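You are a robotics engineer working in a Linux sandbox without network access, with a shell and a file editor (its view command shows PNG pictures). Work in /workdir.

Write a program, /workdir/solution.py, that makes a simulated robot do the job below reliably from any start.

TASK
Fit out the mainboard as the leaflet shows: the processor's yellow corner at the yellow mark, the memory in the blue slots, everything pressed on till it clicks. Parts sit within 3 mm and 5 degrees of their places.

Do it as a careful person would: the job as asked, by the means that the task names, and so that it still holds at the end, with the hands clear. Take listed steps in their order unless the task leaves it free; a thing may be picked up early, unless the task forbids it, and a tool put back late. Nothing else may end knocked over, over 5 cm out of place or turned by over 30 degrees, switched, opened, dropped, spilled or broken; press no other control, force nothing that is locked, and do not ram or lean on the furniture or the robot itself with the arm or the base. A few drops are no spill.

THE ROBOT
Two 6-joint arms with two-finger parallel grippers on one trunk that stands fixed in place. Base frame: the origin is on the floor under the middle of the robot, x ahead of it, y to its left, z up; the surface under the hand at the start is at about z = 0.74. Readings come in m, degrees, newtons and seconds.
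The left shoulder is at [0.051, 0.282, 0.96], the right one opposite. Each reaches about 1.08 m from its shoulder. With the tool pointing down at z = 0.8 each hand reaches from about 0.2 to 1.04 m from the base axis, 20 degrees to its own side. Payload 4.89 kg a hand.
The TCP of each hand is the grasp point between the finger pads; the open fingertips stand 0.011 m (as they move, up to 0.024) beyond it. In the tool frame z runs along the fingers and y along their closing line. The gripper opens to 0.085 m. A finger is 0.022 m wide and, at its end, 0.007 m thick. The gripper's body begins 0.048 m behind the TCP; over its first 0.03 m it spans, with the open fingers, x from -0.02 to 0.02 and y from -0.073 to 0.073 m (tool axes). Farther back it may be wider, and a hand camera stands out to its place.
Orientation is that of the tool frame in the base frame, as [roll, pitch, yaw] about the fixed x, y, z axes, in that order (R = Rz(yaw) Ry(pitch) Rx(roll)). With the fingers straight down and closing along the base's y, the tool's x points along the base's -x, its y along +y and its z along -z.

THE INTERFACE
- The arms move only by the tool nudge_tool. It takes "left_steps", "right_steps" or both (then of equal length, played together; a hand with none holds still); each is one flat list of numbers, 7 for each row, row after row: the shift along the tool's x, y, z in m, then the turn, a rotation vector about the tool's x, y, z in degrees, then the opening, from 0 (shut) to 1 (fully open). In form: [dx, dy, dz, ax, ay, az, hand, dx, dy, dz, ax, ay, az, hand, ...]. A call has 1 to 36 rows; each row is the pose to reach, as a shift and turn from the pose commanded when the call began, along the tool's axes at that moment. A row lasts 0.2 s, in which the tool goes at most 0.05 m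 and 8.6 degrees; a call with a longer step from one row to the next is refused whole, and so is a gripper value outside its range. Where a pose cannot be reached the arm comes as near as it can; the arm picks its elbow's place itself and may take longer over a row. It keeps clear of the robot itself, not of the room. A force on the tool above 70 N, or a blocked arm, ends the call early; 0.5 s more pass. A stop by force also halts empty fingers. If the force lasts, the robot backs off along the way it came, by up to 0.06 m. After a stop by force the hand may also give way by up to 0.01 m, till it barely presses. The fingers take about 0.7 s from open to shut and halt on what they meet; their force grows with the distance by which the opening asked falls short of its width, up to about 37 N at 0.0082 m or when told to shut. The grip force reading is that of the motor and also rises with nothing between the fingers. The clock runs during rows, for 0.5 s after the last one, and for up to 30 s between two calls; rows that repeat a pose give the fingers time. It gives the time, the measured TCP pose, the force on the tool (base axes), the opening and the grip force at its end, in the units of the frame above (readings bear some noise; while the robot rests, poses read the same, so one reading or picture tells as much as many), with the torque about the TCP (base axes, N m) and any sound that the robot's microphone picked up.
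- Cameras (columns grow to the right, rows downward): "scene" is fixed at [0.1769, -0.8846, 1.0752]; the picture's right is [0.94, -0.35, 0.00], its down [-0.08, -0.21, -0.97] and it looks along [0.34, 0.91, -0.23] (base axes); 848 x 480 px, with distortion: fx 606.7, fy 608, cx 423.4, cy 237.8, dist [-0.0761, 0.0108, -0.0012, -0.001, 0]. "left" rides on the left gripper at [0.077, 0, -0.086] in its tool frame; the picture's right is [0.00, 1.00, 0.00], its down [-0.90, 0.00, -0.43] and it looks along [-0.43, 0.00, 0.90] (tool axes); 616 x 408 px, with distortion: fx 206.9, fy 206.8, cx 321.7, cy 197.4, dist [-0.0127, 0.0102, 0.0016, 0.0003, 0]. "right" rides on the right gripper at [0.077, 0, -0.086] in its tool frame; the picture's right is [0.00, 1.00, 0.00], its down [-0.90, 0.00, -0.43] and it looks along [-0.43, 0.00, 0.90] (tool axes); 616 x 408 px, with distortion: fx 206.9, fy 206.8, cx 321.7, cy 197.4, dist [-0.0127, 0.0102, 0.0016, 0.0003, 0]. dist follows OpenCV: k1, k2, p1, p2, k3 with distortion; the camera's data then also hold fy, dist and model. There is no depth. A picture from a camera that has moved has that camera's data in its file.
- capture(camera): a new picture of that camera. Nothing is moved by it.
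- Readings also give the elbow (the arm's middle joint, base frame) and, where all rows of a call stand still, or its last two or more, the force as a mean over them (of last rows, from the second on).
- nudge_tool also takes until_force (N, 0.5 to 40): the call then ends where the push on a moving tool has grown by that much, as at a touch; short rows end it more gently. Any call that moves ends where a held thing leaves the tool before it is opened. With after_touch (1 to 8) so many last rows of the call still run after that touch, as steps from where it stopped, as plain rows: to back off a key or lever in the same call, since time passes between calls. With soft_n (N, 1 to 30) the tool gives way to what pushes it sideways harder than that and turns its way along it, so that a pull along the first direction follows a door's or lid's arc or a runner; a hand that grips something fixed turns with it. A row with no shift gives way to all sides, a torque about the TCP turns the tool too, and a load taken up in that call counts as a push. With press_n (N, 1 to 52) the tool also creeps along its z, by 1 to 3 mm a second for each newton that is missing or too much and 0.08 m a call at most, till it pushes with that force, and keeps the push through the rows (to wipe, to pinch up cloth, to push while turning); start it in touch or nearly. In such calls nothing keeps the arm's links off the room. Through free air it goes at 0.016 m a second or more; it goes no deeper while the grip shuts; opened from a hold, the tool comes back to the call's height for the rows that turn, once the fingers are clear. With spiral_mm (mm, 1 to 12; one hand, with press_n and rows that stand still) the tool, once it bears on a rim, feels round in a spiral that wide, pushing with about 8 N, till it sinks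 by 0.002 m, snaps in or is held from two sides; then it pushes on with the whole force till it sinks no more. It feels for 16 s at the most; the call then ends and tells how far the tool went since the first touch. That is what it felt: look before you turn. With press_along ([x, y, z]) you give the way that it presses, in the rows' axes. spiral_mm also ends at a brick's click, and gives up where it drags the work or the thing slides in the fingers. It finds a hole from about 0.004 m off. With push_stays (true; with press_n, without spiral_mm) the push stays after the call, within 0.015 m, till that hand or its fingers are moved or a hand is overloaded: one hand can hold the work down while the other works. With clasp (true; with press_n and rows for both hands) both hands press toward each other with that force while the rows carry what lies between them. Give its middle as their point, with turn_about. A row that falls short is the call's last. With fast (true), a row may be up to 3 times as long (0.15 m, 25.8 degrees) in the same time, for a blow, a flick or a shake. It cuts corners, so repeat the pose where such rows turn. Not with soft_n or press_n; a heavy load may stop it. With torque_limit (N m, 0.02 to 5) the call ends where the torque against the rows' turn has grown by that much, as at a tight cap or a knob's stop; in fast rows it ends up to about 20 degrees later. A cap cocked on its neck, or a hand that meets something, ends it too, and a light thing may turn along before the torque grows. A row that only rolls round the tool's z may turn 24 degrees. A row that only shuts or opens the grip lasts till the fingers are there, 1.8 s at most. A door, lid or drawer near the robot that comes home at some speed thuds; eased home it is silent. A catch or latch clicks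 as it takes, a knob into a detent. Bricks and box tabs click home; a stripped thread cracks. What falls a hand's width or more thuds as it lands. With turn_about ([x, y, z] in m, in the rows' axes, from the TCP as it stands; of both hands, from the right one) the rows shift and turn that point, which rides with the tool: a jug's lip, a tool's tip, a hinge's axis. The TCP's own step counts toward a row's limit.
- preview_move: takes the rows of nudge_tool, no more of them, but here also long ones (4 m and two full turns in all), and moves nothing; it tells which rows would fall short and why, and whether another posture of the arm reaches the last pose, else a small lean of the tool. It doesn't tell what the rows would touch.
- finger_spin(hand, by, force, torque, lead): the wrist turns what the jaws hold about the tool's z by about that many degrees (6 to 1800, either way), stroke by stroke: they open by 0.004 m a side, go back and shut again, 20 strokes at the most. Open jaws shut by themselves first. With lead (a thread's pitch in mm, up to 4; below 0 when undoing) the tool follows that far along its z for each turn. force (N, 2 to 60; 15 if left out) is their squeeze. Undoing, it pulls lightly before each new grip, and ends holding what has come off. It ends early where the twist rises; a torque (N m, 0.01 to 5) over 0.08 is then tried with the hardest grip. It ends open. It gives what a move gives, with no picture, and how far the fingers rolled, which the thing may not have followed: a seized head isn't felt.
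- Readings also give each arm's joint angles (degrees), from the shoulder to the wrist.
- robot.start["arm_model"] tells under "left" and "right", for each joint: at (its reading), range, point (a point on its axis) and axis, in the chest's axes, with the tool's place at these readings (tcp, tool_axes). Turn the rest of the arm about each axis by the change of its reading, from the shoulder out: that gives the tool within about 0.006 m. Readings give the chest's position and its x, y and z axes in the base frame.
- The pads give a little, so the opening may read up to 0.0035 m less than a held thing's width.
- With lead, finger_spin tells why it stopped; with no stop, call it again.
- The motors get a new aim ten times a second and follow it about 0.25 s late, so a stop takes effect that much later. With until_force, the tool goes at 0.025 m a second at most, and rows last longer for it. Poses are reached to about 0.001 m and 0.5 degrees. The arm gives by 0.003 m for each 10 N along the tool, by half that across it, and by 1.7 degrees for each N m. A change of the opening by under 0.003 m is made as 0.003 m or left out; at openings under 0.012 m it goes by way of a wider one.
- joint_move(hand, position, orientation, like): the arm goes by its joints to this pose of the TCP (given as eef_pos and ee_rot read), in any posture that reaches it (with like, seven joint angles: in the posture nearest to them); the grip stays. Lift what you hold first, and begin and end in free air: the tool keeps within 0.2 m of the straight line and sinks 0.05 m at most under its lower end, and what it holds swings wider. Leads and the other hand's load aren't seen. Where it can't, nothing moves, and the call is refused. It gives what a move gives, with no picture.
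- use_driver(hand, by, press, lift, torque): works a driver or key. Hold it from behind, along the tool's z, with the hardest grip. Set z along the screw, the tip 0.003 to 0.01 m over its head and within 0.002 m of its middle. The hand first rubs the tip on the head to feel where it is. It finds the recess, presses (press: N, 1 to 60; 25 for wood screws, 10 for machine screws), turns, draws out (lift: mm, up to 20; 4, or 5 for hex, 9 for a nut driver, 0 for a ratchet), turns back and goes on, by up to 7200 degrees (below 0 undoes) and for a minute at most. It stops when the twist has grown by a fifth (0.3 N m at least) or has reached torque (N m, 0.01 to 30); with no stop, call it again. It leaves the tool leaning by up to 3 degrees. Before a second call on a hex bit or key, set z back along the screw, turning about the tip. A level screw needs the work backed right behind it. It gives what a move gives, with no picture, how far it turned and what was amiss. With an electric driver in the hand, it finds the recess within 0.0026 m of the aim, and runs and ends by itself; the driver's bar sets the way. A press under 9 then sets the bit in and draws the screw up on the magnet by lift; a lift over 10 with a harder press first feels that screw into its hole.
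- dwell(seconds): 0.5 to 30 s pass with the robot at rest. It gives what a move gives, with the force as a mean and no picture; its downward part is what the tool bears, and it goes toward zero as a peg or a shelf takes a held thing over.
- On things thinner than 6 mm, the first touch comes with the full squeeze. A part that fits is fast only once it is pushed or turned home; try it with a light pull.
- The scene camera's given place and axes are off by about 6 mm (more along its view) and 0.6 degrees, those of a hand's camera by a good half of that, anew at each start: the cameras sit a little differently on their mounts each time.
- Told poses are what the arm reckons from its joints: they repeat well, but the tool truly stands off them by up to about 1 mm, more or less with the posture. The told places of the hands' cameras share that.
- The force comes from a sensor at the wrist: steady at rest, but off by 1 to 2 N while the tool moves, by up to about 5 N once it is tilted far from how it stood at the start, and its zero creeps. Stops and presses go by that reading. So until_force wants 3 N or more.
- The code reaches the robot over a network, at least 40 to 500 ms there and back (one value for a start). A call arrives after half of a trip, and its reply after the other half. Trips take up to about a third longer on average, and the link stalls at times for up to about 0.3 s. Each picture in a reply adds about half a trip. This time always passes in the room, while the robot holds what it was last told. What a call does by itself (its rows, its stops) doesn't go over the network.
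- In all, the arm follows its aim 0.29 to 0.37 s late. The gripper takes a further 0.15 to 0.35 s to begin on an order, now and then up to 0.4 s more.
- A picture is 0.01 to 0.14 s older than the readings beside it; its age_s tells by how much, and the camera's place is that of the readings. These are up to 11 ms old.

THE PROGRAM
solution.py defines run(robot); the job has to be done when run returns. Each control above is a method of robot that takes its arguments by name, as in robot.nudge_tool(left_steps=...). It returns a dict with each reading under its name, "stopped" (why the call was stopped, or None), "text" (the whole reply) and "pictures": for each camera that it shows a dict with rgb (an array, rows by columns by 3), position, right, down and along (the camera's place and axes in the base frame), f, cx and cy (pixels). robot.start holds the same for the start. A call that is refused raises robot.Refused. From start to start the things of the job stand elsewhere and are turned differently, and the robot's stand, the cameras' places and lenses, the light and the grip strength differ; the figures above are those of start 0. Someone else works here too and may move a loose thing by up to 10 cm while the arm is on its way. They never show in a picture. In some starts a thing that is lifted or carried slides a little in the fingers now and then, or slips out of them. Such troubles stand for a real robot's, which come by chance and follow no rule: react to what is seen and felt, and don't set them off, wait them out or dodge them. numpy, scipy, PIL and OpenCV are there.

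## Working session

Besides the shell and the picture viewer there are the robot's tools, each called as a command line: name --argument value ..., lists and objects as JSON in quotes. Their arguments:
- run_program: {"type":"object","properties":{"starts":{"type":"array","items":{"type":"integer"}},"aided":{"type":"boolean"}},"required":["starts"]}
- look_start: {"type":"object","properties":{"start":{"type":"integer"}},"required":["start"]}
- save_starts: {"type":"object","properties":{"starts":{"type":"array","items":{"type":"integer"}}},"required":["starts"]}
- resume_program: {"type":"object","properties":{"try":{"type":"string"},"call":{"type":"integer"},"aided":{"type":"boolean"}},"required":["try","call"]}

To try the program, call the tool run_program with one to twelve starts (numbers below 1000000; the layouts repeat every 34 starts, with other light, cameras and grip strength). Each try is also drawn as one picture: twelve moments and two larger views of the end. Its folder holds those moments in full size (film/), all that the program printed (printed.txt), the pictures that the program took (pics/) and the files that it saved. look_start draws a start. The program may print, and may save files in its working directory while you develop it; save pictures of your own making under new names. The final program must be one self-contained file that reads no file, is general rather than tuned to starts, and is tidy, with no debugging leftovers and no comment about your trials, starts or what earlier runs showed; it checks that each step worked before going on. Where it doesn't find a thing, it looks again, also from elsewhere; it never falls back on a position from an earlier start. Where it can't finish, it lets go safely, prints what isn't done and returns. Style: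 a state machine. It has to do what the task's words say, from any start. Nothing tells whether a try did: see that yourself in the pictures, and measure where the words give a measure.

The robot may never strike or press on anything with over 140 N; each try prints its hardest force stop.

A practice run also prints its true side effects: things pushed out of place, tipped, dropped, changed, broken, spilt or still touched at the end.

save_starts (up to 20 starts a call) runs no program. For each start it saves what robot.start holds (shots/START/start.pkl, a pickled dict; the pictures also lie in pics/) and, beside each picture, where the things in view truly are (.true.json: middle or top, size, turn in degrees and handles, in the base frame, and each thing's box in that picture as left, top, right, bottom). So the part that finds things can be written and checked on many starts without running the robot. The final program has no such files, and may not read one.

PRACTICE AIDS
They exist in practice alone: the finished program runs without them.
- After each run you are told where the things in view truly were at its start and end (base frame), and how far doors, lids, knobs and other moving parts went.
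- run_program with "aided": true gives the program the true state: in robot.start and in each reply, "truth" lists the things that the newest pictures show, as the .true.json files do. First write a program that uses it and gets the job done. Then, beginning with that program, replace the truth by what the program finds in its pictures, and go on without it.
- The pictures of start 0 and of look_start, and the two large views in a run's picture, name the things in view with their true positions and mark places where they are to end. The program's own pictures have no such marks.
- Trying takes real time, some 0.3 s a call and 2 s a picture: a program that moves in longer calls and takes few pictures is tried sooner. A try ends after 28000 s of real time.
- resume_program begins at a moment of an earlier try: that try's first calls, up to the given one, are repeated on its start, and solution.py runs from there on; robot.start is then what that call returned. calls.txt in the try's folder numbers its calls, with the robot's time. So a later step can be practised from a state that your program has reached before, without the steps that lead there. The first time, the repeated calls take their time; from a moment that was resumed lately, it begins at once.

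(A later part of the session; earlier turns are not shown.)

```bash
cd /workdir/dev; cat src/h_job.py
```

```text
# ---------------------------------------------------------------------------------- the job

TOUCH, NUDGE, PULL = 5, 9, 30    # newtons
PRESSES, PUSHES = (14, 21, 28), (22, 34)    # newtons, with a part in the fingers and under them
# Hand poses over the board (the left hand's; the right's are mirrored): place, roll, pitch, yaw.
CALIBRATION_POSES = [(30, 0, 90, 20, 0, 0), (20, 30, 75, 0, 0, 60), (10, 0, 80, 0, 0, 0),
                     (20, -30, 75, 0, 0, -60), (0, 0, 90, 0, -20, 0), (30, -10, 85, -30, 0, 0)]
SURVEY_PLACES = [(-133, 130), (7, 150), (127, 150), (127, 320), (7, 320), (-133, 320)]
BENCH_REACH = (350, 480)    # how far from the board things are looked for
# Where around its seat a part that does not go in is tried.
FEELERS = [(0, 0), (0.9, 0), (-0.9, 0), (0, 0.9), (0, -0.9)]
RESTING = doubt((8, 8, 0.25), (0.2, 0.2, 15))


class State(Enum):
    FIND_BOARD = auto()
    CALIBRATE = auto()
    SURVEY = auto()
    CHOOSE = auto()
    LOCATE = auto()
    SEARCH = auto()
    PICK = auto()
    SLIDE_OUT = auto()
    MEASURE = auto()
    SET_DOWN = auto()
    LAY_DOWN = auto()
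    HAND_OVER = auto()
    INSERT = auto()
    PUSH_HOME = auto()
    RECOVER = auto()
    FINISH = auto()
    DONE = auto()


class Job:
    """The state machine: each state is a method that does its step and names the next state."""

    PATIENCE = 12    # setbacks that are borne on one part

    def __init__(self, robot):
        self.troubles = (Setback, robot.Refused)
        self.bench = Bench(robot)
        self.todo = [(kind, seat) for kind in KINDS for seat in kind.seats]
        self.part = self.seat = self.route = self.source = None
        self.first_views, self.origins, self.tried = [], {}, []
        self.setbacks = self.pushes = self.slides = self.jams = 0

    def run(self):
        state = State.FIND_BOARD
        while state is not State.DONE:
            try:
                state = getattr(self, state.name.lower())()
            except self.troubles as trouble:
                print(f'{self.part.kind.name if self.part else "survey"}, {state.name}: {trouble}')
                self.setbacks += 1
                state = State.RECOVER if self.setbacks <= self.PATIENCE else State.FINISH

    # -- getting to know the bench

    def find_board(self):
        bench, views = self.bench, []
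        for hand in bench.hands:
            hand.move(shift(z=max(1070 - spot(hand.pose)[Z], 0)) @ hand.pose)
        for x, y in ((520, 230), (680, 200), (420, 160), (600, 330)):
            for hand in bench.hands:
                hand.move(shift(x + 15 * self.setbacks, hand.outward * y, 1070))
            views = views[-2:] + [hand.look() for hand in bench.hands]
            fits = search(BOARD, views, [], (600, 0, bench.table), 350, attitudes())
            if fits and fits[0].quality > 0.13:
                bench.board = levelled(fits[0].pose)
                bench.fixtures, bench.parts = [Body(BOARD, bench.board)], []
                return State.CALIBRATE
        raise Setback('the mainboard is not in sight')

    def calibrate(self):
        """Measures each camera's mount on the board, and ties both arms to the board."""
        bench = self.bench
        for hand in bench.hands:
            bench.rest(hand.other)
            views = []
            for pose in np.multiply(CALIBRATION_POSES, [1, hand.outward] * 3):
                pose = bench.board @ shift(*pose[:3]) @ turn('xyz', pose[3:])
                bench.travel(hand, bench.viewpoint(hand, pose))
                views.append(hand.look())
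            mount, board = calibrate(views, bench.board)
            if hand is bench.hands[0]:
                bench.board = board
            hand.mount, hand.frame = hand.mount @ mount, bench.board @ inv(board) @ hand.frame
        bench.table = spot(bench.board)[Z] - BOARD_HEIGHT
        bench.fixtures = [Body(BOARD, bench.board)]
        return State.SURVEY

    def overview(self, offset=(0, 0, 0)):
        """Pictures of the whole bench."""
        bench, views = self.bench, []
        for hand in bench.hands[::-1]:
            bench.rest(hand.other)
            hand.opening = SPAN
            for x, y in SURVEY_PLACES:
                pose = bench.board @ shift(x, hand.outward * y, 185) @ shift(*offset)
                bench.travel(hand, bench.viewpoint(hand, pose))
                views.append(hand.look())
        return views

    def survey(self):
        """Finds the leaflet, the racks with their parts, and the parts that lie loose."""
        racked = {kind for rack in RACKS for kind, _ in rack.stock}
        missing = [LEAFLET, *RACKS[::-1], *(kind for kind, _ in self.todo if kind not in racked)]
        for offset in ((0, 0, 0), (-50, 60, -20), (-25, -60, 30)):
            views = self.overview(offset)
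            self.first_views = self.first_views if any(offset) else views
            missing = [thing for thing in missing if not self.discover(thing, views)]
            if not missing:
                self.origins = {part: part.body for part in self.bench.parts}
                return State.CHOOSE
        raise Setback('some things are not in sight')

    def discover(self, thing, views):
        bench = self.bench
        centre = spot(bench.board, (0, 0, -BOARD_HEIGHT))
        reach, ways, least = BENCH_REACH, attitudes(), 0.23
        if thing is LEAFLET:
            shape, centre, reach = LEAFLET_FOOT, centre + [270, 0, 0], (140, 350)
            ways = [way for way in ways if abs(yaw_of(way)) < 40]
        elif thing in RACKS:
            shape = thing.stocked
        else:
            shape, least = thing.shape, thing.quality
            ways = attitudes(max(thing.symmetry, thing.lookalikes))
        fits = search(shape, views, bench.things(), centre, reach, ways)
        if not fits or fits[0].quality < least:
            return False
        pose = shift(*spot(fits[0].pose)[:2], bench.table) @ turn('z', yaw_of(fits[0].pose))
        if thing is LEAFLET:
            bench.fixtures.append(Body(LEAFLET, pose))
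        elif thing in RACKS:
            bench.fixtures.append(Body(thing.shape, pose))
            bench.parts += [Part(kind, pose @ shift(*place)) for kind, place in thing.stock]
        else:
            bench.parts.append(Part(thing, right_way_round(thing, pose, views, bench.things())))
        return True

    # -- finding the next part

    def choose(self):
        if not self.todo:
            return State.FINISH
        kind, place = self.todo[0]
        self.seat = self.bench.board @ shift(*place)
        self.part = min((part for part in self.bench.parts if part.kind is kind and not part.seated),
                        key=lambda part: norm(part.middle - spot(self.seat)))
        self.source, self.tried = self.part.pose, []
        self.setbacks = self.pushes = self.slides = self.jams = 0
        return State.LOCATE

    def locate(self):
        """Takes a close look at the part where it is thought to be."""
        part, kind = self.part, self.part.kind
        fit = self.inspect(part.pose)
        miss = apart(fit.pose, part.pose, kind.shape.middle)[0]
        undisturbed = miss < 4 and not self.setbacks
        if miss > 17 or fit.quality < kind.quality * (0.7 if undisturbed else 1):
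            return State.SEARCH
        return self.found_at(fit.pose)

    def search(self):
        """Looks for a part that was moved or has fallen, by what has changed since the survey."""
        bench, kind = self.bench, self.part.kind
        gone = [body for part, body in self.origins.items() if part.seated or part is self.part]
        known = [body for body in gone if spot(body.pose)[Z] > bench.table + 10]
        known += [part.body for part in bench.parts if part.seated]
        changes = Changes(self.first_views, self.overview(), bench.table + 12, bench.things(self.part),
                          gone, known, self.origins[self.part])
        best = Fit(None, 0)
        for guess in self.guesses(changes):
            fit = self.inspect(guess)
            plain = kind.stands and tilt_of(fit.pose) < 3 and fit.quality > 1.3 * kind.quality
            best = max(best, fit if plain else changes.weighed(kind.shape, fit), key=quality)
            if best.quality > kind.quality:
                break
        if best.quality < 0.6 * kind.quality:
            raise Setback('it is not in sight')
        return self.found_at(best.pose)

    def guesses(self, changes):
        """Poses that a lost part may have: where something is new, along its way, or anywhere."""
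        bench, part, kind = self.bench, self.part, self.part.kind
        centre = spot(bench.board, (0, 0, -BOARD_HEIGHT))

        def finds(views, place, reach, fallen=True):
            fit = search_part(kind, views, bench.things(part), (*place[:2], bench.table), reach,
                              fallen and changes)
            return [fit.pose] * int(fit.quality > 0.55 * kind.quality)

        hints = list(changes.places(lattice(BENCH_REACH, 4) + centre, 4 + self.setbacks))
        hints.insert(1 if self.tried else 0, part.middle)
        for place in hints:
            yield from finds(self.look_around(place), place, 30 + kind.shape.radius)
        for place in (part.middle, spot(self.source), spot(bench.board, (SOCKET_X, 0, 15))):
            views = self.look_around(place, 90, 140 - 5 * self.setbacks)
            yield from finds(views, place, 60)
            yield from finds(views, place, 140)
        yield from finds(changes.views, centre, BENCH_REACH, fallen=not kind.stands)

    def found_at(self, pose):
        self.part.pose = pose
        return State.PUSH_HOME if self.at_seat() and self.pushes < 3 else State.PICK

    def inspect(self, guess):
        """The part's pose near a guess, from close pictures."""
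        kind = self.part.kind
        views = self.look_around(spot(guess, kind.shape.middle))
        fit = self.fit_at(guess, views)
        return Fit(right_way_round(kind, fit.pose, views, self.bench.things(self.part)), fit.quality)

    def look_around(self, point, spread=55, height=85):
        """Pictures of a place from three sides, by the nearer hand."""
        bench, views = self.bench, []
        hand = bench.nearer_hand(point)
        bench.rest(hand.other)
        hand.opening = SPAN
        for x, y in (40 + spread / 2, spread), (40 + spread / 2, -spread), (50 - spread, 0):
            bench.travel(hand, bench.viewpoint(hand, shift(*point + [x, hand.outward * y, height])))
            views.append(hand.look())
        return views

    def fit_at(self, guess, views):
        """Fits the part near a guess; as resting flat unless the pictures clearly say no."""
        shape, guise, others = self.part.kind.shape, self.part.kind.guise, self.bench.things(self.part)
        free = max((refine(*guise(guess @ alias), views, others) for alias in self.part.kind.aliases),
                   key=quality)
        beside = shift(*step_between(guess, free.pose, shape.middle)[:2]) @ guess
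        starts = [bedded(shape, pose, others) for pose in (guess, beside, free.pose)]
        fits = [refine(*guise(pose), views, others, RESTING) for pose in starts] + [free]
        trust = 1.3 if apart(starts[0], guess)[1] < 12 else 1.12
        return fits[np.argmax(np.multiply([fit.quality for fit in fits], (trust, trust, 1.12, 1)))]

    def seat_for(self, pose):
        """The seat, turned so as to be nearest to a pose of the part."""
        return min(self.seat @ self.part.kind.turns, key=lambda seat: apart(seat, pose)[1])

    def at_seat(self):
        """Whether the part is so close to its seat that it can be pressed home from there."""
        part, seat = self.part, self.seat_for(self.part.pose)
        offset, play = spot(part.pose) - spot(seat), 6 if part.kind.sunken else 2.5
        return (norm(offset[:2]) < play and offset[Z] < part.kind.catch + 2
                and apart(seat, part.pose)[1] < 2.5 * play)

    # -- taking it

    def holds(self, grasps):
        """Pairs of hand and grasp; the farther hand and grasps that have failed cost more."""
        holds, nearer = [], self.bench.nearer_hand(self.part.middle)
        for grasp in grasps:
            cost = grasp.cost + sum(1.0 + 0.7 * np.allclose(grasp.hold[:3, :3], old.hold[:3, :3], atol=0.1)
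                                    for old in self.tried[1:] if abs(old.width - grasp.width) < 1)
            holds += [(hand, grasp._replace(cost=cost + (hand is not nearer))) for hand in self.bench.hands]
        return holds

    def pick(self):
        part, bench, at_seat = self.part, self.bench, self.at_seat()
        self.route = plan_route(bench, part, self.seat, self.holds(grasps_of(part.kind)))
        if not self.route and sum(old.askew for old in self.tried) < 2 + 2 * self.slides:
            self.route = plan_fetch(part.body, bench.things(part), self.holds(askew_grasps(part)))
        if not self.route:
            return State.SLIDE_OUT
        stand = self.route.start
        self.source = part.pose = stand.pose
        self.tried.append(stand.grasp)
        if len(self.tried) > self.PATIENCE:
            return State.FINISH
        bench.rest(stand.hand.other)
        self.aim(stand)
        self.seize(stand)
        if not stand.hand.draw(30, PULL):
            part.hand_to(None)
            if not at_seat:
                raise Setback('it does not come free')
            self.let_go(stand.hand, stand.opening)
            return self.tick_off()
        self.pushes = 0
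        if not self.route.goal:
            return State.LAY_DOWN
        return self.next_leg() if tilt_of(stand.pose) < 3 else State.MEASURE

    def slide_out(self):
        """Pushes a part that the fingers cannot get around into the open, with their tips."""
        part, bench = self.part, self.bench
        choices = list(islice(shoves(bench, part), 1 + self.jams % 4))
        self.slides += 1
        if choices:
            stand, stroke = choices[-1]
            hand, way = stand.hand, np.r_[unit(stroke), 0]
            bench.rest(hand.other)
            hand.grip(0)
            bench.travel(hand, shift(z=30) @ stand.grasp.hold)
            hand.feel(32.5, TOUCH, slow=33)
            start = spot(hand.pose)
            for _ in range(3):    # the fingertips may catch on the ground
                hand.move(shift(z=0.8) @ hand.pose)
                if not hand.feel(max(norm(stroke) - way @ (spot(hand.pose) - start), 1), NUDGE, way, slow=0):
                    break
            gained = way @ (spot(hand.pose) - start)
            self.jams += gained < 12
            self.source = part.pose = shift(*way * (gained - 4)) @ part.pose
            hand.move(shift(*-3 * way[:2], 1) @ hand.pose)
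        raise Setback('the fingers could not get around it')

    def aim(self, stand):
        """Brings the open hand before the part, and makes sure that the part is still there."""
        hand, part, others = stand.hand, self.part, self.bench.things(self.part)
        hand.opening = stand.opening
        self.bench.travel(hand, part.pose @ stand.grasp.hold @ shift(z=APPROACH))
        shape, pose = part.kind.guise(part.pose)
        fit = refine(shape, pose, [hand.look()], others, doubt((0.25, 0.5, 0.05), 0.1, hand.pose), (2, 1))
        if fit.quality < 0.4 * part.kind.quality and not part.holder and self.setbacks < 2:
            raise Setback('it is no longer where it was seen')
        if apart(fit.pose, pose)[0] < 2:
            part.pose = fit.pose @ inv(pose) @ part.pose
        hand.settle(part.pose @ stand.grasp.hold @ shift(z=APPROACH))

    def seize(self, stand):
        hand, grasp, kind = stand.hand, stand.grasp, self.part.kind
        target, scant = self.part.pose @ grasp.hold, grasp.scant and not self.part.holder
        if hand.feel(APPROACH + 6 * scant, TOUCH, -target[:3, Z], slow=14 + 6 * scant):
            if spot(inv(target) @ hand.pose)[Z] > 2.5:
                raise Setback('the fingers met something on their way')
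            # The fingertips advance as they shut; around a thin part they are to brush the ground.
            advance = fingertip(grasp.width) - fingertip(stand.opening)
            hand.play([shift(z=-1.5 if scant else advance + 0.3) @ hand.pose] * 2)
        hand.grip(0)
        widths = [grip.width for grip in kind.grips] if kind.sunken else [grasp.width]
        fitting = grasp.askew or any(-2.2 < hand.width - width < 2.6 for width in widths)
        if hand.width < 0.5 or not fitting:
            raise Setback(f'the fingers closed to {hand.width:.1f} mm instead of {grasp.width:.1f} mm')
        self.part.hand_to(hand)

    def measure(self):
        """Holds the part over the board, where both cameras see how it sits in the fingers."""
        part, bench = self.part, self.bench
        hand, shape, side = part.holder, part.kind.shape, -part.holder.outward
        station = bench.board @ shift(-65, 0, 105)
        facing = turn('z', side * (35 if hand.width < 15 and shape.radius > 40 else 55))
        pose = station @ facing @ shift(*-spot(part.place, shape.middle))
        while not bench.is_free(hand, pose, pose, 12) and pose[Z, 3] < bench.table + 300:
            station, pose = shift(z=15) @ station, shift(z=15) @ pose
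        bench.travel(hand, pose)
        hand.other.opening = 15
        beside = station @ shift(40, side * 100, -15) @ turn('x', -side * 40) @ shift(z=fingertip(0))
        while not bench.is_free(hand.other, shift(z=60) @ beside, beside, 5) and apart(beside, station)[0] < 220:
            beside = shift(y=side * 15, z=4) @ beside
        bench.travel(hand.other, beside)
        views = [hand.look(), hand.other.look()]
        held = register(views[0], bench.board) @ hand.pose
        register(views[1], bench.board)
        bench.rest(hand.other)
        fit = fit_in_hand(part.kind, held, part.place, views)
        if fit.quality < 0.6 * part.kind.quality:
            return State.LAY_DOWN
        part.place = inv(held) @ right_way_round(part.kind, fit.pose, views, [])
        return self.next_leg()

    def next_leg(self):
        """Plans on from the way in which the part now sits in the fingers."""
        part, hand = self.part, self.part.holder
        self.route = plan_route(self.bench, part, self.seat, [(hand, Grasp(inv(part.place), hand.width))])
        if not self.route.goal:
            return State.LAY_DOWN
        if self.route.final:
            return State.INSERT
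        return State.HAND_OVER if self.route.taker else State.SET_DOWN

    # -- changing the grasp

    def set_down(self):
        goal = self.route.goal
        self.bench.travel(goal.hand, shift(z=45) @ goal.pose @ goal.grasp.hold)
        if not goal.hand.feel(53, TOUCH):
            raise Setback('it does not meet the table')
        self.let_go(goal.hand, goal.opening)
        self.source = self.part.pose = goal.pose
        return State.LOCATE

    def lay_down(self):
        """Puts whatever the hand holds on a bare spot of the table, whichever way up."""
        part, hand = self.part, self.part.holder
        self.bench.rest(hand.other)
        # A lying part is easiest to take up when its top points at the robot.
        heading = -np.degrees(np.arctan2(-part.place[Y, Z], 0.1 - part.place[X, Z]))
        patch = free_patch(self.bench, part) @ turn('z', np.clip(heading, -110, 110))
        self.bench.travel(hand, shift(z=140) @ patch @ shift(*-spot(part.place, part.kind.shape.middle)[:2]))
        hand.move(shift(z=30 - fall_height(part.kind.shape, part.pose, self.bench.things(part))) @ hand.pose)
        hand.feel(50, TOUCH, slow=36)
        self.let_go(hand, hand.width + 14)
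        self.source = part.pose
        return State.LOCATE

    def hand_over(self):
        giver, taker = self.route.goal, self.route.taker
        self.bench.travel(giver.hand, giver.pose @ giver.grasp.hold)
        taker.hand.opening = taker.opening
        self.bench.travel(taker.hand, self.part.pose @ taker.grasp.hold @ shift(z=2 * APPROACH))
        taker.hand.move(self.part.pose @ taker.grasp.hold @ shift(z=APPROACH))
        self.aim(taker)
        self.seize(taker)
        self.let_go(giver.hand, giver.opening, 2 * APPROACH)
        self.bench.rest(giver.hand)
        return State.MEASURE

    @staticmethod
    def let_go(hand, opening, distance=APPROACH):
        if hand.load:
            sunken = hand.load.kind.sunken
            hand.load.hand_to(None)
            if sunken:
                hand.grip(hand.width + 0.8)    # the pads guide it down
        hand.grip(opening)
        hand.feel(distance, 20, hand.pose[:3, Z], slow=0)

    # -- fitting it

    def insert(self):
        """Lowers the part into its seat and, where the fingers have room, presses it home."""
        part, goal = self.part, self.route.goal
        hand, kind = goal.hand, part.kind
        seated = shift(z=-kind.catch) @ goal.pose
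        self.bench.travel(hand, shift(z=kind.rim + 16) @ seated @ goal.grasp.hold)
        home = inv(register(hand.look(), self.bench.board)) @ seated @ goal.grasp.hold
        level, clicks = spot(home)[Z], hand.clicks
        for x, y in FEELERS if self.setbacks else FEELERS[:1]:
            hand.settle(shift(x, y, kind.rim + 9) @ home)
            if not hand.feel(kind.rim + 17, TOUCH if kind.sunken else NUDGE):
                raise Setback('it does not meet its seat')
            height = spot(hand.pose)[Z] - level
            if hand.clicks > clicks:
                break
            if height < kind.catch + 1.5:
                if kind.sunken:
                    hand.settle(shift(x, y, height + 0.6) @ home)
                    break
                if (hand.press(level, PRESSES if kind.clicks else PRESSES[:1])
                        or spot(hand.pose)[Z] - level < max(height - 2, 1)):
                    break
            hand.move(shift(z=8) @ hand.pose)
        else:
            raise Setback(f'it stands {height:.1f} mm above its seat')
        self.let_go(hand, goal.opening)
        self.source = part.pose = seated
        return self.tick_off() if kind.clicks and hand.clicks > clicks else State.PUSH_HOME

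    def push_home(self):
        """Presses the part on with the shut fingers; where no click is due, touch and sight decide."""
        part, bench, kind = self.part, self.bench, self.part.kind
        hand = min(bench.hands, key=lambda hand: norm(spot(hand.pose) - part.middle))
        seat, others = self.seat_for(part.pose), bench.things(part)
        offset = step_between(seat, part.pose, kind.shape.middle)[:2] * kind.sunken
        clicks, heights = hand.clicks, []
        self.pushes += 1
        bench.rest(hand.other)
        hand.grip(0)
        for x, y in kind.push_at:
            home = pushing_pose(hand, Body(kind.shape, seat), (x, y, 0), others)
            level = spot(home)[Z]
            bench.travel(hand, shift(*offset, kind.rim + 6) @ home)
            if hand.feel(kind.rim + 12, TOUCH) and kind.sunken and self.pushes > 1:
                hand.rub(-offset, self.pushes - 0.5)
                hand.feel(8, TOUCH)
            if spot(hand.pose)[Z] - level < (kind.catch + 2 if kind.clicks else 1):
                hand.press(level, PUSHES if kind.clicks else PRESSES[-1:])
            heights.append(spot(hand.pose)[Z] - level)
            hand.move(shift(z=APPROACH) @ home)
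            if kind.clicks and hand.clicks > clicks:
                return self.tick_off()
        view = hand.look()
        if kind.clicks and hand.clicks == clicks and not (kind.sunken and self.pushes > 2):
            raise Setback('it does not click')
        register(view, bench.board)
        distance, angle = apart(refine(kind.shape, seat, [view], others, RESTING).pose, seat)
        if not -3 < max(heights) < 0.7 or distance > 2 or angle > 3:
            raise Setback(f'it is {max(heights):.1f} mm above and {distance:.1f} mm beside its place')
        return self.tick_off()

    def tick_off(self):
        self.part.pose, self.part.seated = self.seat_for(self.part.pose), True
        self.todo.pop(0)
        return State.CHOOSE

    # -- when things go wrong, and at the end

    def recover(self):
        """Frees the empty hands, and takes the part up again from wherever it is now."""
        part = self.part
        for hand in self.bench.hands:
            if not hand.load and spot(hand.pose)[Z] < self.bench.table + 240:
                self.let_go(hand, max(hand.opening, hand.width + 5 * (hand.opening == 0)))
        if not part:
            return State.FIND_BOARD
        if part.holder:
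            self.bench.rest(part.holder.other)
            part.holder.draw(25, PULL)
            return State.MEASURE
        if norm(step_between(part.pose, self.source)[:2]) < 3:
            part.pose = self.source
        else:
            drop = fall_height(part.kind.shape, part.pose, self.bench.things(part))
            part.pose = shift(z=-drop) @ part.pose
        return State.LOCATE

    def finish(self):
        """Lets go of what is still held, takes the hands clear and tells what is left undone."""
        for hand in sorted(self.bench.hands, key=lambda hand: bool(hand.load)):
            try:
                if hand.load:
                    self.lay_down()
                self.bench.rest(hand)
            except self.troubles as trouble:
                print(f'the {hand.side} hand stays where it is: {trouble}')
        if self.todo:
            print('not fitted:', ', '.join(kind.name for kind, _ in self.todo))
        else:
            print('the mainboard is fitted out')
        return State.DONE


def run(robot):
    Job(robot).run()
```

```bash
cd /workdir/dev; cat src/d_hand.py src/f_bench.py src/g_plan.py
```

```text
# ------------------------------------------------------------------------------------ hands

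# A hand's frame is the tool frame turned so that z points up and x ahead with the fingers down.
UPRIGHT = turn('y', 180)
SPAN = 85.0


class Setback(Exception):
    """A step did not go as planned."""


def fingertip(opening):
    """How far the fingertips stand beyond the TCP."""
    return np.sqrt(57.5 ** 2 - (opening / 2 - 5.5) ** 2) - 33.7


def gripper(opening):
    """The shape of a hand with its camera and wrist."""
    return gripper_shape(round(2 * float(np.clip(opening, 0, SPAN))) / 2)


@lru_cache(None)
def gripper_shape(opening):
    inner, tip = opening / 2, -fingertip(opening)
    elbow = (62 + 0.07 * opening, 64 + 0.28 * opening)
    sections = [
        (11, [(inner, tip), (inner + 7, tip), (inner + 7, tip + 38), (inner, tip + 38)]),
        (8, [(inner + 6, tip + 4), (inner + 9, tip + 4), (inner + 15, tip + 25),
             (inner + 15, tip + 40), (inner + 6, tip + 40)]),
        (15, [(inner + 1, tip + 38), (inner + 16, tip + 37), (inner + 32, tip + 47), elbow,
              (elbow[0] - 8, elbow[1] + 12), (8, 80)])]
    fingers = [prism([(side * y, z) for y, z in section], (-half, half), axis=X)
               for half, section in sections for side in (1, -1)]
    return Shape(*fingers, box(20, 28, (48, 80)), drum(42, (66, 150), sides=8),
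                 drum(58, (150, 300), sides=8), box((-105, 54), 20, (80, 128)))


class Hand:
    """One arm with its gripper and camera."""

    ARM_LENGTH, WRIST_OFFSET, WRIST_LINK, TOOL_LENGTH = 817.0, 134.0, 100.0, 242.0
    GIVE = 0.7    # at most so many mm for each newton

    def __init__(self, robot, side):
        self.robot, self.side = robot, side
        self.outward = 1 if side == 'left' else -1
        base = np.add(robot.start['arm_model'][side]['point'][0], robot.start['chest position'])
        self.shoulder = base * 1000
        self.frame = np.eye(4)    # takes this arm's readings into the frame shared by both arms
        self.mount = np.eye(4)    # how the camera sits off its given place
        self.other = self.load = None
        self.table_colours, self.clicks = [], 0
        self.read(robot.start)
        self.opening = min(self.width, SPAN)

    def read(self, reply):
        position = np.multiply(reply[self.side + '_eef_pos'], 1000)
        self.reading = shift(*position) @ turn('xyz', reply[self.side + '_ee_rot']) @ UPRIGHT
        self.width = reply[self.side + '_grip_width'] * 1000
        self.force = np.array(reply[self.side + '_contact_force'])
        self.stopped = reply['stopped']

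    def listen(self, reply):
        self.clicks += any(line.startswith('heard') and ('snap' in line or 'click' in line)
                           for line in reply['text'].splitlines())

    @property
    def pose(self):
        return self.frame @ self.reading

    @property
    def body(self):
        return Body(gripper(self.width), self.pose)

    def reaches(self, pose):
        """Whether the arm can take a pose without stretching out or twisting to its limit."""
        wrist = spot(pose, (0, 0, self.TOOL_LENGTH)) - self.shoulder
        radius = np.hypot(wrist[X], wrist[Y])
        if radius < 1.5 * self.WRIST_OFFSET or abs(yaw_of(pose)) > 140:
            return False
        heading = np.arctan2(wrist[Y], wrist[X]) + self.outward * np.arcsin(self.WRIST_OFFSET / radius)
        lateral = np.array([-np.sin(heading), np.cos(heading), 0])
        link = unit(np.cross(lateral, pose[:3, Z]))
        stretch = norm(wrist - lateral * (wrist @ lateral) - self.WRIST_LINK * link)
        return (130 < stretch < self.ARM_LENGTH - 8 and link @ pose[:3, X] > -0.95
                and abs(lateral @ pose[:3, Z]) < 0.95)

    def play(self, poses, **limits):
        """Passes through poses, a row each, reckoned from where the hand stands."""
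        tool, rows = inv(self.pose @ UPRIGHT), []
        for pose in poses:
            step = step_between(np.eye(4), tool @ pose @ UPRIGHT)
            rows += [*step[:3] / 1000, *np.degrees(step[3:]), self.opening / SPAN]
        reply = self.robot.nudge_tool(**{self.side + '_steps': list(map(float, rows))}, **limits)
        self.listen(reply)
        for hand in (self, self.other):
            hand.read(reply)
        load = self.load or self.other.load
        if load and load.holder.width < 0.5:
            load.hand_to(None)
            raise Setback('it slipped out of the fingers')
        if load and 'left the tool' in str(self.stopped):
            load.holder.grip(0)
            raise Setback('it is slipping')

    def move(self, target, pace=40.0):
        """Moves smoothly along a straight line through free air."""
        start = self.pose
        distance, angle = apart(start, target)
        angle = max(angle, abs(yaw_of(target) - yaw_of(start)))
        cruise = int(np.ceil(max(distance / pace, angle / 7, 1)))
        if cruise > 22:
            self.move(blend(start, target, 0.5), pace)
            return self.move(target, pace)
        speeds = np.convolve(np.ones(cruise), np.ones(3 if distance > 8 or angle > 4 else 1))
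        self.play([blend(start, target, share) for share in speeds.cumsum() / speeds.sum()] + [target])
        distance, angle = apart(self.pose, target)
        if self.stopped or distance > 6 or angle > 3:
            raise Setback(self.stopped or 'the arm fell short of its aim')

    def settle(self, target):
        """Goes to a target close by, as exactly as the joints allow."""
        for _ in range(3):
            miss = step_between(self.pose, target)
            if norm(miss[:2]) < 0.45 and abs(miss[Z]) < 1 and np.degrees(norm(miss[3:])) < 0.35:
                break
            self.move(target)

    def feel(self, depth, force, way=(0, 0, -1), slow=24.0):
        """Moves by up to `depth`, the last of it slowly, and tells whether it met something."""
        start, way, brisk = self.pose, np.array(way), max(depth - slow, 0)
        depths = np.r_[np.linspace(0, brisk, int(np.ceil(brisk / 15)) + 1)[1:],
                       np.linspace(brisk, depth, int(np.ceil((depth - brisk) / 1.5)) + 1)[1:], depth]
        self.play([shift(*way * d) @ start for d in depths], until_force=force)
        if self.stopped:
            return True
        flex = depth - way @ (spot(self.pose) - spot(start))
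        bearing = flex > 2 and way @ self.force < -4
        if bearing:
            self.play([shift(*-way * flex) @ self.pose] * 2)
        return bearing

    def press(self, level, forces):
        """Presses down to a level, with one force after another, and tells whether it clicked."""
        clicks = self.clicks
        for force in forces:
            self.feel(max(spot(self.pose)[Z] - level + self.GIVE * force, 3), force, slow=36)
            if self.clicks > clicks or spot(self.pose)[Z] < level - 4:
                break
        return self.clicks > clicks

    def draw(self, height, force):
        """Draws the load upward, gently at first, and tells whether it came free."""
        start = self.pose
        self.play([shift(z=z) @ start for z in (*range(1, 9), height / 2, height, height)],
                  until_force=force)
        return not self.stopped

    def rub(self, offset, radius):
        """Slides what lies under the fingertips by an offset and then in a ring, touching lightly."""
        start = shift(z=-2.5) @ self.pose
        end = shift(*offset) @ start
        line = [blend(start, end, share) for share in np.linspace(0, 1, 12)]
        ring = [shift(radius * np.cos(angle), radius * np.sin(angle)) @ end
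                for angle in np.linspace(0, 3 * np.pi, 18)]
        self.play([start, *line, *ring, end, end, shift(z=3.5) @ end], until_force=16)

    def grip(self, opening):
        self.opening = float(np.clip(opening, 0, SPAN))
        self.play([self.pose] * 2)

    def look(self):
        reply = self.robot.capture(camera=self.side)
        self.listen(reply)
        picture = reply['pictures'][self.side]
        self.table_colours.append(table_colour(picture['rgb']))
        gains = TABLE_GREY / np.median(self.table_colours, 0)
        pose = self.frame @ camera_pose(picture) @ self.mount
        return View(picture, pose, gains, [self.body, self.other.body])


def blend(start, end, share):
    """A hand pose between two others; the yaw never passes through the back."""
    yaws = np.array([yaw_of(start), yaw_of(end)])
    leans = [step_between(turn('z', yaw), pose) for yaw, pose in zip(yaws, (start, end))]
    weights = np.array([1 - share, share])
    return stepped(turn('z', weights @ yaws), weights @ leans)


def table_colour(rgb):
    """The commonest light colour in the half of a picture that looks down at the table."""
    colours = np.asarray(rgb, float)[:len(rgb) // 2:4, ::4].reshape(-1, 3)
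    colours = colours[colours.min(1) >= np.percentile(colours.min(1), 65)]
    colour = np.median(colours, 0)
    for _ in range(4):
        distance = norm(colours - colour, axis=1)
        colour = np.median(colours[distance <= np.median(distance)], 0)
    return np.maximum(colour, 1)


# -------------------------------------------------------------------------------- the bench

TABLE = Shape(box(2000, 2000, (-50, 0), 'plain'))


@dataclass(eq=False)
class Part:
    """One part; its place is told in the frame of the hand that holds it, if any does."""

    kind: Kind
    place: np.ndarray
    holder: Hand = None
    seated: bool = False

    @property
    def pose(self):
        return self.holder.pose @ self.place if self.holder else self.place

    @pose.setter
    def pose(self, pose):
        self.place = inv(self.holder.pose) @ pose if self.holder else pose

    @property
    def body(self):
        return Body(self.kind.shape, self.pose)

    @property
    def middle(self):
        return spot(self.pose, self.kind.shape.middle)

    def hand_to(self, hand):
        pose = self.pose
        if self.holder:
            self.holder.load = None
        if hand:
            hand.load = self
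        self.holder, self.pose = hand, pose


class Bench:
    """What is known of the things on the table, and safe ways for the hands among them."""

    def __init__(self, robot):
        self.hands = left, right = Hand(robot, 'left'), Hand(robot, 'right')
        left.other, right.other = right, left
        self.table, self.board = 740.0, None
        self.fixtures, self.parts = [], []

    def things(self, without=None):
        parts = [part.body for part in self.parts if part is not without]
        return [Body(TABLE, shift(z=self.table)), *self.fixtures, *parts]

    @property
    def extent(self):
        """Two corners of a stretch that is surely table, since the board and the racks stand on it."""
        corners = np.vstack([body.bounds for body in self.fixtures if body.shape is not LEAFLET])
        return corners.min(0)[:2], corners.max(0)[:2]

    def nearer_hand(self, point):
        return min(self.hands, key=lambda hand: norm(hand.shoulder - point))

    def is_free(self, hand, start, end, margin):
        """Whether a hand can go straight from one pose to another, and keep a margin with its load."""
        others = [*self.things(hand.load), hand.other.body]
        if norm((spot(end) - spot(start))[:2]) > 150:
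            # Long ways keep above what may have been moved or has not been found yet.
            others.append(Body(TABLE, shift(z=self.table + (45 if self.parts else 100))))
        distance, angle = apart(start, end)
        for share in np.linspace(1, 0, int(np.ceil(distance / 15 + angle / 8)) + 1):
            pose = blend(start, end, share)
            moving = [Body(gripper(max(hand.width, hand.opening)), pose)]
            if hand.load:
                moving.append(Body(hand.load.kind.shape, pose @ hand.load.place))
            if ((share and not hand.reaches(pose))
                    or any(clearance(body, others, margin) < margin for body in moving)):
                return False
        return True

    def way(self, hand, target):
        """The lowest free way to a pose: straight, or up, across and down again."""
        start = hand.pose
        low = min(spot(start)[Z], spot(target)[Z])
        bends = sorted(product(range(0, 300, 20), (0, 80, 160)), key=sum)
        for margin, (lift, detour) in product((20, 8, 1), bends):
            up, over = (shift(z=max(low + lift - spot(pose)[Z], 0)) @ pose for pose in (start, target))
            way = [up, shift(-detour) @ blend(up, over, 0.5), over] if detour else [up, over]
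            if (all(self.is_free(hand, pose, pose, margin) for pose in way[1:])
                    and all(self.is_free(hand, *leg, margin) for leg in zip(way, way[1:]))
                    and self.is_free(hand, over, target, -3)):
                return [*way, target]
        raise Setback('no free way leads there')

    def travel(self, hand, target):
        for pose in self.way(hand, target):
            if max(apart(hand.pose, pose)) > 2:
                hand.move(pose, 25 if hand.load else 40)

    def viewpoint(self, hand, wish):
        """The free pose within a hand's reach that comes nearest to the one wished for."""
        for up, back in sorted(product(range(0, 200, 20), range(0, 360, 20)), key=sum):
            pose = shift(-back, 0, up) @ wish
            if self.is_free(hand, shift(z=90) @ pose, pose, 22):
                return pose
        raise Setback('the camera cannot get there')

    def rest(self, hand):
        """Takes a hand out of the way, to its own side."""
        pose = shift(420, hand.outward * 480, self.table + 260)
        if apart(hand.pose, pose)[0] > 10:
            self.travel(hand, pose)


# --------------------------------------------------------------------------------- planning

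APPROACH = 45.0    # from how far back the fingers come straight at a part
ROOM = 4.0         # a gap beside the fingers that is good enough
SLACKS = (22, 13, 7, 4)    # how much wider than a part the fingers may open to take it

# A grasp is the hand's pose in a part's frame; a scant one takes a thin part off the ground,
# and one that is askew meets its faces obliquely.  A stand adds the hand and the part's own pose.
Grasp = namedtuple('Grasp', 'hold width cost scant askew', defaults=[0, False, False])
Stand = namedtuple('Stand', 'cost hand grasp pose opening')
# A part goes from a stand to its seat, to the table to be taken anew, or to a taker in the air.
# With no goal it is only fetched out into the open.
Route = namedtuple('Route', 'start goal final taker', defaults=[False, None])


@lru_cache(None)
def grasps_of(kind):
    """All the ways to hold a part: each grip, pitched, off centre and less deep."""
    grasps, part = [], [Body(kind.shape, shift())]
    for grip in kind.grips:
        best = kind.grips[0]
        lesser = 3 if abs(grip.width - best.width) > 2 else apart(grip.frame, best.frame)[0] / 6
        for flip, pitch, along, depth in product((0, 180), range(-180, 180, 15), (0, -4, 4, -8, 8),
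                                                 (grip.depth, 0.6 * grip.depth, 0.5)):
            hold = (grip.frame @ turn('z', flip) @ turn('y', pitch)
                    @ shift(along, 0, fingertip(grip.width) - depth))
            if clearance(Body(gripper(grip.width + 1.5), hold), part, 1) > 0.2:
                cost = lesser + (along / 6) ** 2 + 8 * (1 - depth / grip.depth) ** 2
                grasps.append(Grasp(hold, grip.width, cost, scant=depth < 2))
    return grasps


def askew_grasps(part):
    """Ways to get hold of a part that lies awkwardly, with the fingers closing along a level line."""
    for grip in part.kind.grips:
        pinch = part.pose @ grip.frame
        slope, heading = abs(pinch[Z, Y]), np.degrees(np.arctan2(-pinch[X, Y], pinch[Y, Y]))
        low = shift(*spot(pinch)) @ shift(z=-slope * grip.width / 2)
        for flip, skew, pitch, along, depth in product((0, 180), (0, -20, 20), range(-45, 50, 15),
                                                       (0, -8, 8), (grip.depth, 0.5, -1.5)):
            if slope < 0.77:
                width = grip.width * np.sqrt(1 - slope ** 2)
                pose = (low @ turn('ZY', (heading + flip + skew, pitch))
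                        @ shift(along, 0, fingertip(width) - depth))
                cost = abs(skew) / 7 + (along / 6) ** 2 + (grip.depth - depth) / 2 + slope * width / 5
                yield Grasp(inv(part.pose) @ pose, width, cost, scant=depth < 2, askew=True)


def strain(hand, poses):
    """How awkward poses are for a hand: leaning, twisted, or over on the other hand's side."""
    across = np.maximum(-hand.outward * poses[..., Y, 3], 0)
    cost = (tilt_of(poses) / 22) ** 2 + (yaw_of(poses) / 110) ** 2 + across / 150
    return np.where((tilt_of(poses) < 68) & (across < 300), cost, np.inf)


class Site:
    """A place at which a part is taken or left, in any one of some poses."""

    def __init__(self, poses, slacks, others, least=0.4, approach=APPROACH):
        self.poses, self.slacks, self.others = np.array(poses), slacks, others
        self.least, self.approach = least, approach
        self.spared = []    # what only the open fingers have to keep off

    def gap(self, pose, opening, spared=()):
        return clearance(Body(gripper(opening), pose), [*self.others, *spared], ROOM)

    def stand(self, hand, grasp):
        """The best way for a hand to hold the part here by a grasp, if there is one."""
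        strains, best = strain(hand, self.poses @ grasp.hold), Stand(np.inf, hand, grasp, None, 0)
        for index in np.argsort(strains):
            if strains[index] >= best.cost:
                break
            at = self.poses[index] @ grasp.hold
            way = [at @ shift(z=back) for back in (0, 12, 28, self.approach)]
            way += [shift(z=up) @ way[-1] for up in (50, 100)]
            if not (all(map(hand.reaches, (at, way[-2]))) and self.gap(at, grasp.width) > self.least):
                continue
            for slack in self.slacks:
                opening = min(grasp.width + slack, SPAN)
                gap = min(self.gap(pose, opening, self.spared) for pose in way)
                cost = strains[index] + (ROOM - gap) / 2 + 8 / slack - 8 / self.slacks[0]
                if gap > self.least and cost < best.cost:
                    best = Stand(cost, hand, grasp, self.poses[index], opening)
        return best


def cheapest(holds, sites, count=1):
    """The stands at all of some sites for those pairs of hand and grasp that cost the least."""
    bounds = [grasp.cost + sum(strain(hand, site.poses @ grasp.hold).min() for site in sites)
              for hand, grasp in holds]
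    ranked = []
    for index in np.argsort(bounds):
        if bounds[index] >= (ranked[-1][0] if len(ranked) == count else np.inf):
            break
        (hand, grasp), stands = holds[index], []
        for site in sites:
            stands.append(site.stand(hand, grasp))
            if stands[-1].pose is None:
                break
        else:
            ranked.append((grasp.cost + sum(stand.cost for stand in stands), stands))
            ranked = sorted(ranked, key=itemgetter(0))[:count]
    return [stands for _, stands in ranked]


def free_patch(bench, part):
    """A bare spot of the table, among the fixtures, that both hands reach."""
    low, high = bench.extent
    probe, others = Shape(box(1, 1, (2, 120))), bench.things(part)[1:]
    spots = lattice((high - low) / 2 - 20, 15) + [*(low + high) / 2, bench.table]

    def merit(point):
        room = clearance(Body(probe, shift(*point)), others, part.kind.shape.radius + 45)
        reached = sum(hand.reaches(shift(z=130) @ shift(*point)) and hand.outward * point[Y] > -270
                      for hand in bench.hands)
        return room + 25 * reached - norm(point - spot(bench.board)) / 30

    return shift(*max(spots, key=merit))


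def meeting(bench, part, giver, taker):
    """Stands in the air at which one hand can take a part over from the other, if any."""
    def side_by_side(first, second):
        still = [Body(gripper(second.width), second.hold)]
        return all(clearance(Body(gripper(first.width + slack), first.hold @ shift(z=back)),
                             still, 3) >= 2.5 for slack, back in ((0, 0), (12, 0), (12, 20), (12, 40)))

    for spin in part.kind.turns:
        grasps = giver.grasp, taker.grasp._replace(hold=spin @ taker.grasp.hold)
        if not (side_by_side(*grasps) and side_by_side(*grasps[::-1])):
            continue
        first, second = (grasp.hold[:3, Z] for grasp in grasps)
        up, left, attitude = unit(first + second), unit(first - second) * giver.hand.outward, shift()
        if norm(up) < 0.5 or norm(left) < 0.5:
            continue
        attitude[:3, :3] = np.cross(left, up), left, up
        for x, yaw in product((-60, -150), (0, 30, -30, 60, -60)):
            pose = bench.board @ shift(x, 0, 140) @ turn('z', yaw) @ attitude
            site = Site([pose @ shift(*-part.kind.shape.middle)], [12], bench.things(part),
                        approach=2 * APPROACH)
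            stands = site.stand(giver.hand, grasps[0]), site.stand(taker.hand, grasps[1])
            if all(stand.cost < np.inf for stand in stands):
                return stands
    return None


def plan_route(bench, part, seat, holds):
    """The next leg of a part's way to its seat, for one of some pairs of hand and grasp."""
    kind, others = part.kind, bench.things(part)
    source = [] if part.holder else [Site(part.pose @ kind.turns, SLACKS, others)]
    goal = Site(shift(z=kind.catch) @ seat @ kind.turns, [kind.slack], others)
    tight = Site(goal.poses, goal.slacks, others, least=-1)
    for stands in cheapest(holds, [tight] if part.holder else [*source, goal]):
        return Route(stands[0], stands[-1], final=True)
    if kind.stands:
        # It is set down upright or, if it is upside down, on an edge from which it tips upright.
        patch, tipping = free_patch(bench, part), [turn('zx', (spin, 75)) for spin in (0, 90, 180, 270)]
        for leans in [[shift()], tipping][:1 + (tilt_of(part.pose) > 100)]:
            poses = [patch @ turn('z', yaw) @ shift(z=-carry(lean, kind.shape.corners)[:, Z].min()) @ lean
                     for yaw, lean in product(range(0, 360, 45), leans)]
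            for stands in cheapest(holds, [*source, Site(poses, [kind.slack + 6], others)]):
                return Route(stands[0], stands[-1])
    givers = [Stand(0, *holds[0], None, 0)] if part.holder else [
        stand for stand, in cheapest(holds, source, 40)]
    takers = [stand for hand in bench.hands
              for stand, in cheapest(list(product([hand], grasps_of(kind))), [goal], 80)]
    pairs = [pair for pair in product(givers, takers) if pair[0].hand is not pair[1].hand]
    for giver, taker in sorted(pairs, key=lambda pair: sum(s.cost + s.grasp.cost for s in pair)):
        stands = meeting(bench, part, giver, taker)
        if stands:
            return Route(giver, stands[0], taker=stands[1])
    return Route(givers[0], None) if givers else None


def plan_fetch(body, others, holds):
    """A way to fetch a body into the open by a grasp that is askew."""
    site = Site([body.pose], SLACKS, others)
    site.spared = [body]
    return next((Route(stand, None) for stand, in cheapest(holds, [site])), None)


def pushing_pose(hand, body, point, others):
    """Where a shut hand stands when its fingertips are on a body's top, over a point of it."""
    point = spot(body.pose, point)
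    top = shift(*point[:2], max(ground(point[None] + [0, 0, 200], [body])[0], point[Z]))
    leans = shift(), turn('y', -15) @ shift(10), turn('y', 40) @ shift(-11)
    holds = [(hand, Grasp(turn('z', yaw) @ lean @ shift(z=fingertip(0)), 0, cost=yaw % 90 == 0))
             for yaw in range(0, 360, 45) for lean in leans]
    for stand, in cheapest(holds, [Site([shift(z=1) @ top], [1], others)]):
        return top @ stand.grasp.hold
    raise Setback('the fingers cannot get at it to press it')


def ways_out(bench, part):
    """Level shifts that take a part to where the fingers get around it, the best first."""
    shape, others, (low, high) = part.kind.shape, bench.things(part), bench.extent
    holds = [(bench.nearer_hand(part.middle), grasp) for grasp in askew_grasps(part)
             if tilt_of(part.pose @ grasp.hold) < 1]

    def moved(offset):
        return Body(shape, shift(*offset) @ part.pose)

    def hindrance(offset):
        route, end = plan_fetch(moved(offset), others, holds), part.middle[:2] + offset
        start, *way = (overlap(moved(share * offset), others) for share in np.linspace(0, 1, 6))
        astray = np.maximum(low - end, end - high).clip(0).sum()
        cost = route.start.cost + route.start.grasp.cost if route else 20 - norm(offset) / 30
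        return cost + 2 * max(max(way) - start, 0) + astray / 3

    ranked, lengthwise = [], unit(max((part.pose[:2, :3] * np.ptp(shape.corners, axis=0)).T, key=norm))
    for angle in range(0, 360, 30):
        offsets = np.outer((20, 40, 55, 70), turn('z', angle)[:2, :2] @ lengthwise)
        ranked.append(min((hindrance(offset), *offset) for offset in offsets))
    return np.array(sorted(ranked))[:, 1:]


def shoves(bench, part):
    """Stands of a shut hand beside a part, each with a shift that pushes it into more open ground."""
    others, (low, high) = bench.things(part), part.body.bounds
    for offset in ways_out(bench, part):
        heading, holds = np.degrees(np.arctan2(offset[Y], offset[X])), []
        for share, aside, yaw, pitch in product((0, 0.4, 0.7), (0, -5, 5), range(0, 360, 90), (0, -20, 20)):
            level = max(low[Z], bench.table) + 1.2 + share * max(high[Z] - low[Z] - 4, 0)
            pose = (shift(*part.middle[:2], level) @ turn('z', heading) @ shift(y=aside)
                    @ turn('ZY', (yaw, pitch)) @ shift(-11 * np.sign(pitch), 0, fingertip(0)))
            while clearance(Body(gripper(0), pose), [part.body], 3) < 3:
                pose = shift(*-2 * unit(offset)) @ pose
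            holds += [(hand, Grasp(pose, 0, cost=4 * share + abs(aside) / 4)) for hand in bench.hands]
        stroke = offset + 4 * unit(offset)
        sites = [Site([shift(*share * stroke)], [1], others) for share in np.linspace(0, 1, 4)]
        for stands in cheapest(holds, sites):
            yield stands[0], stroke
```

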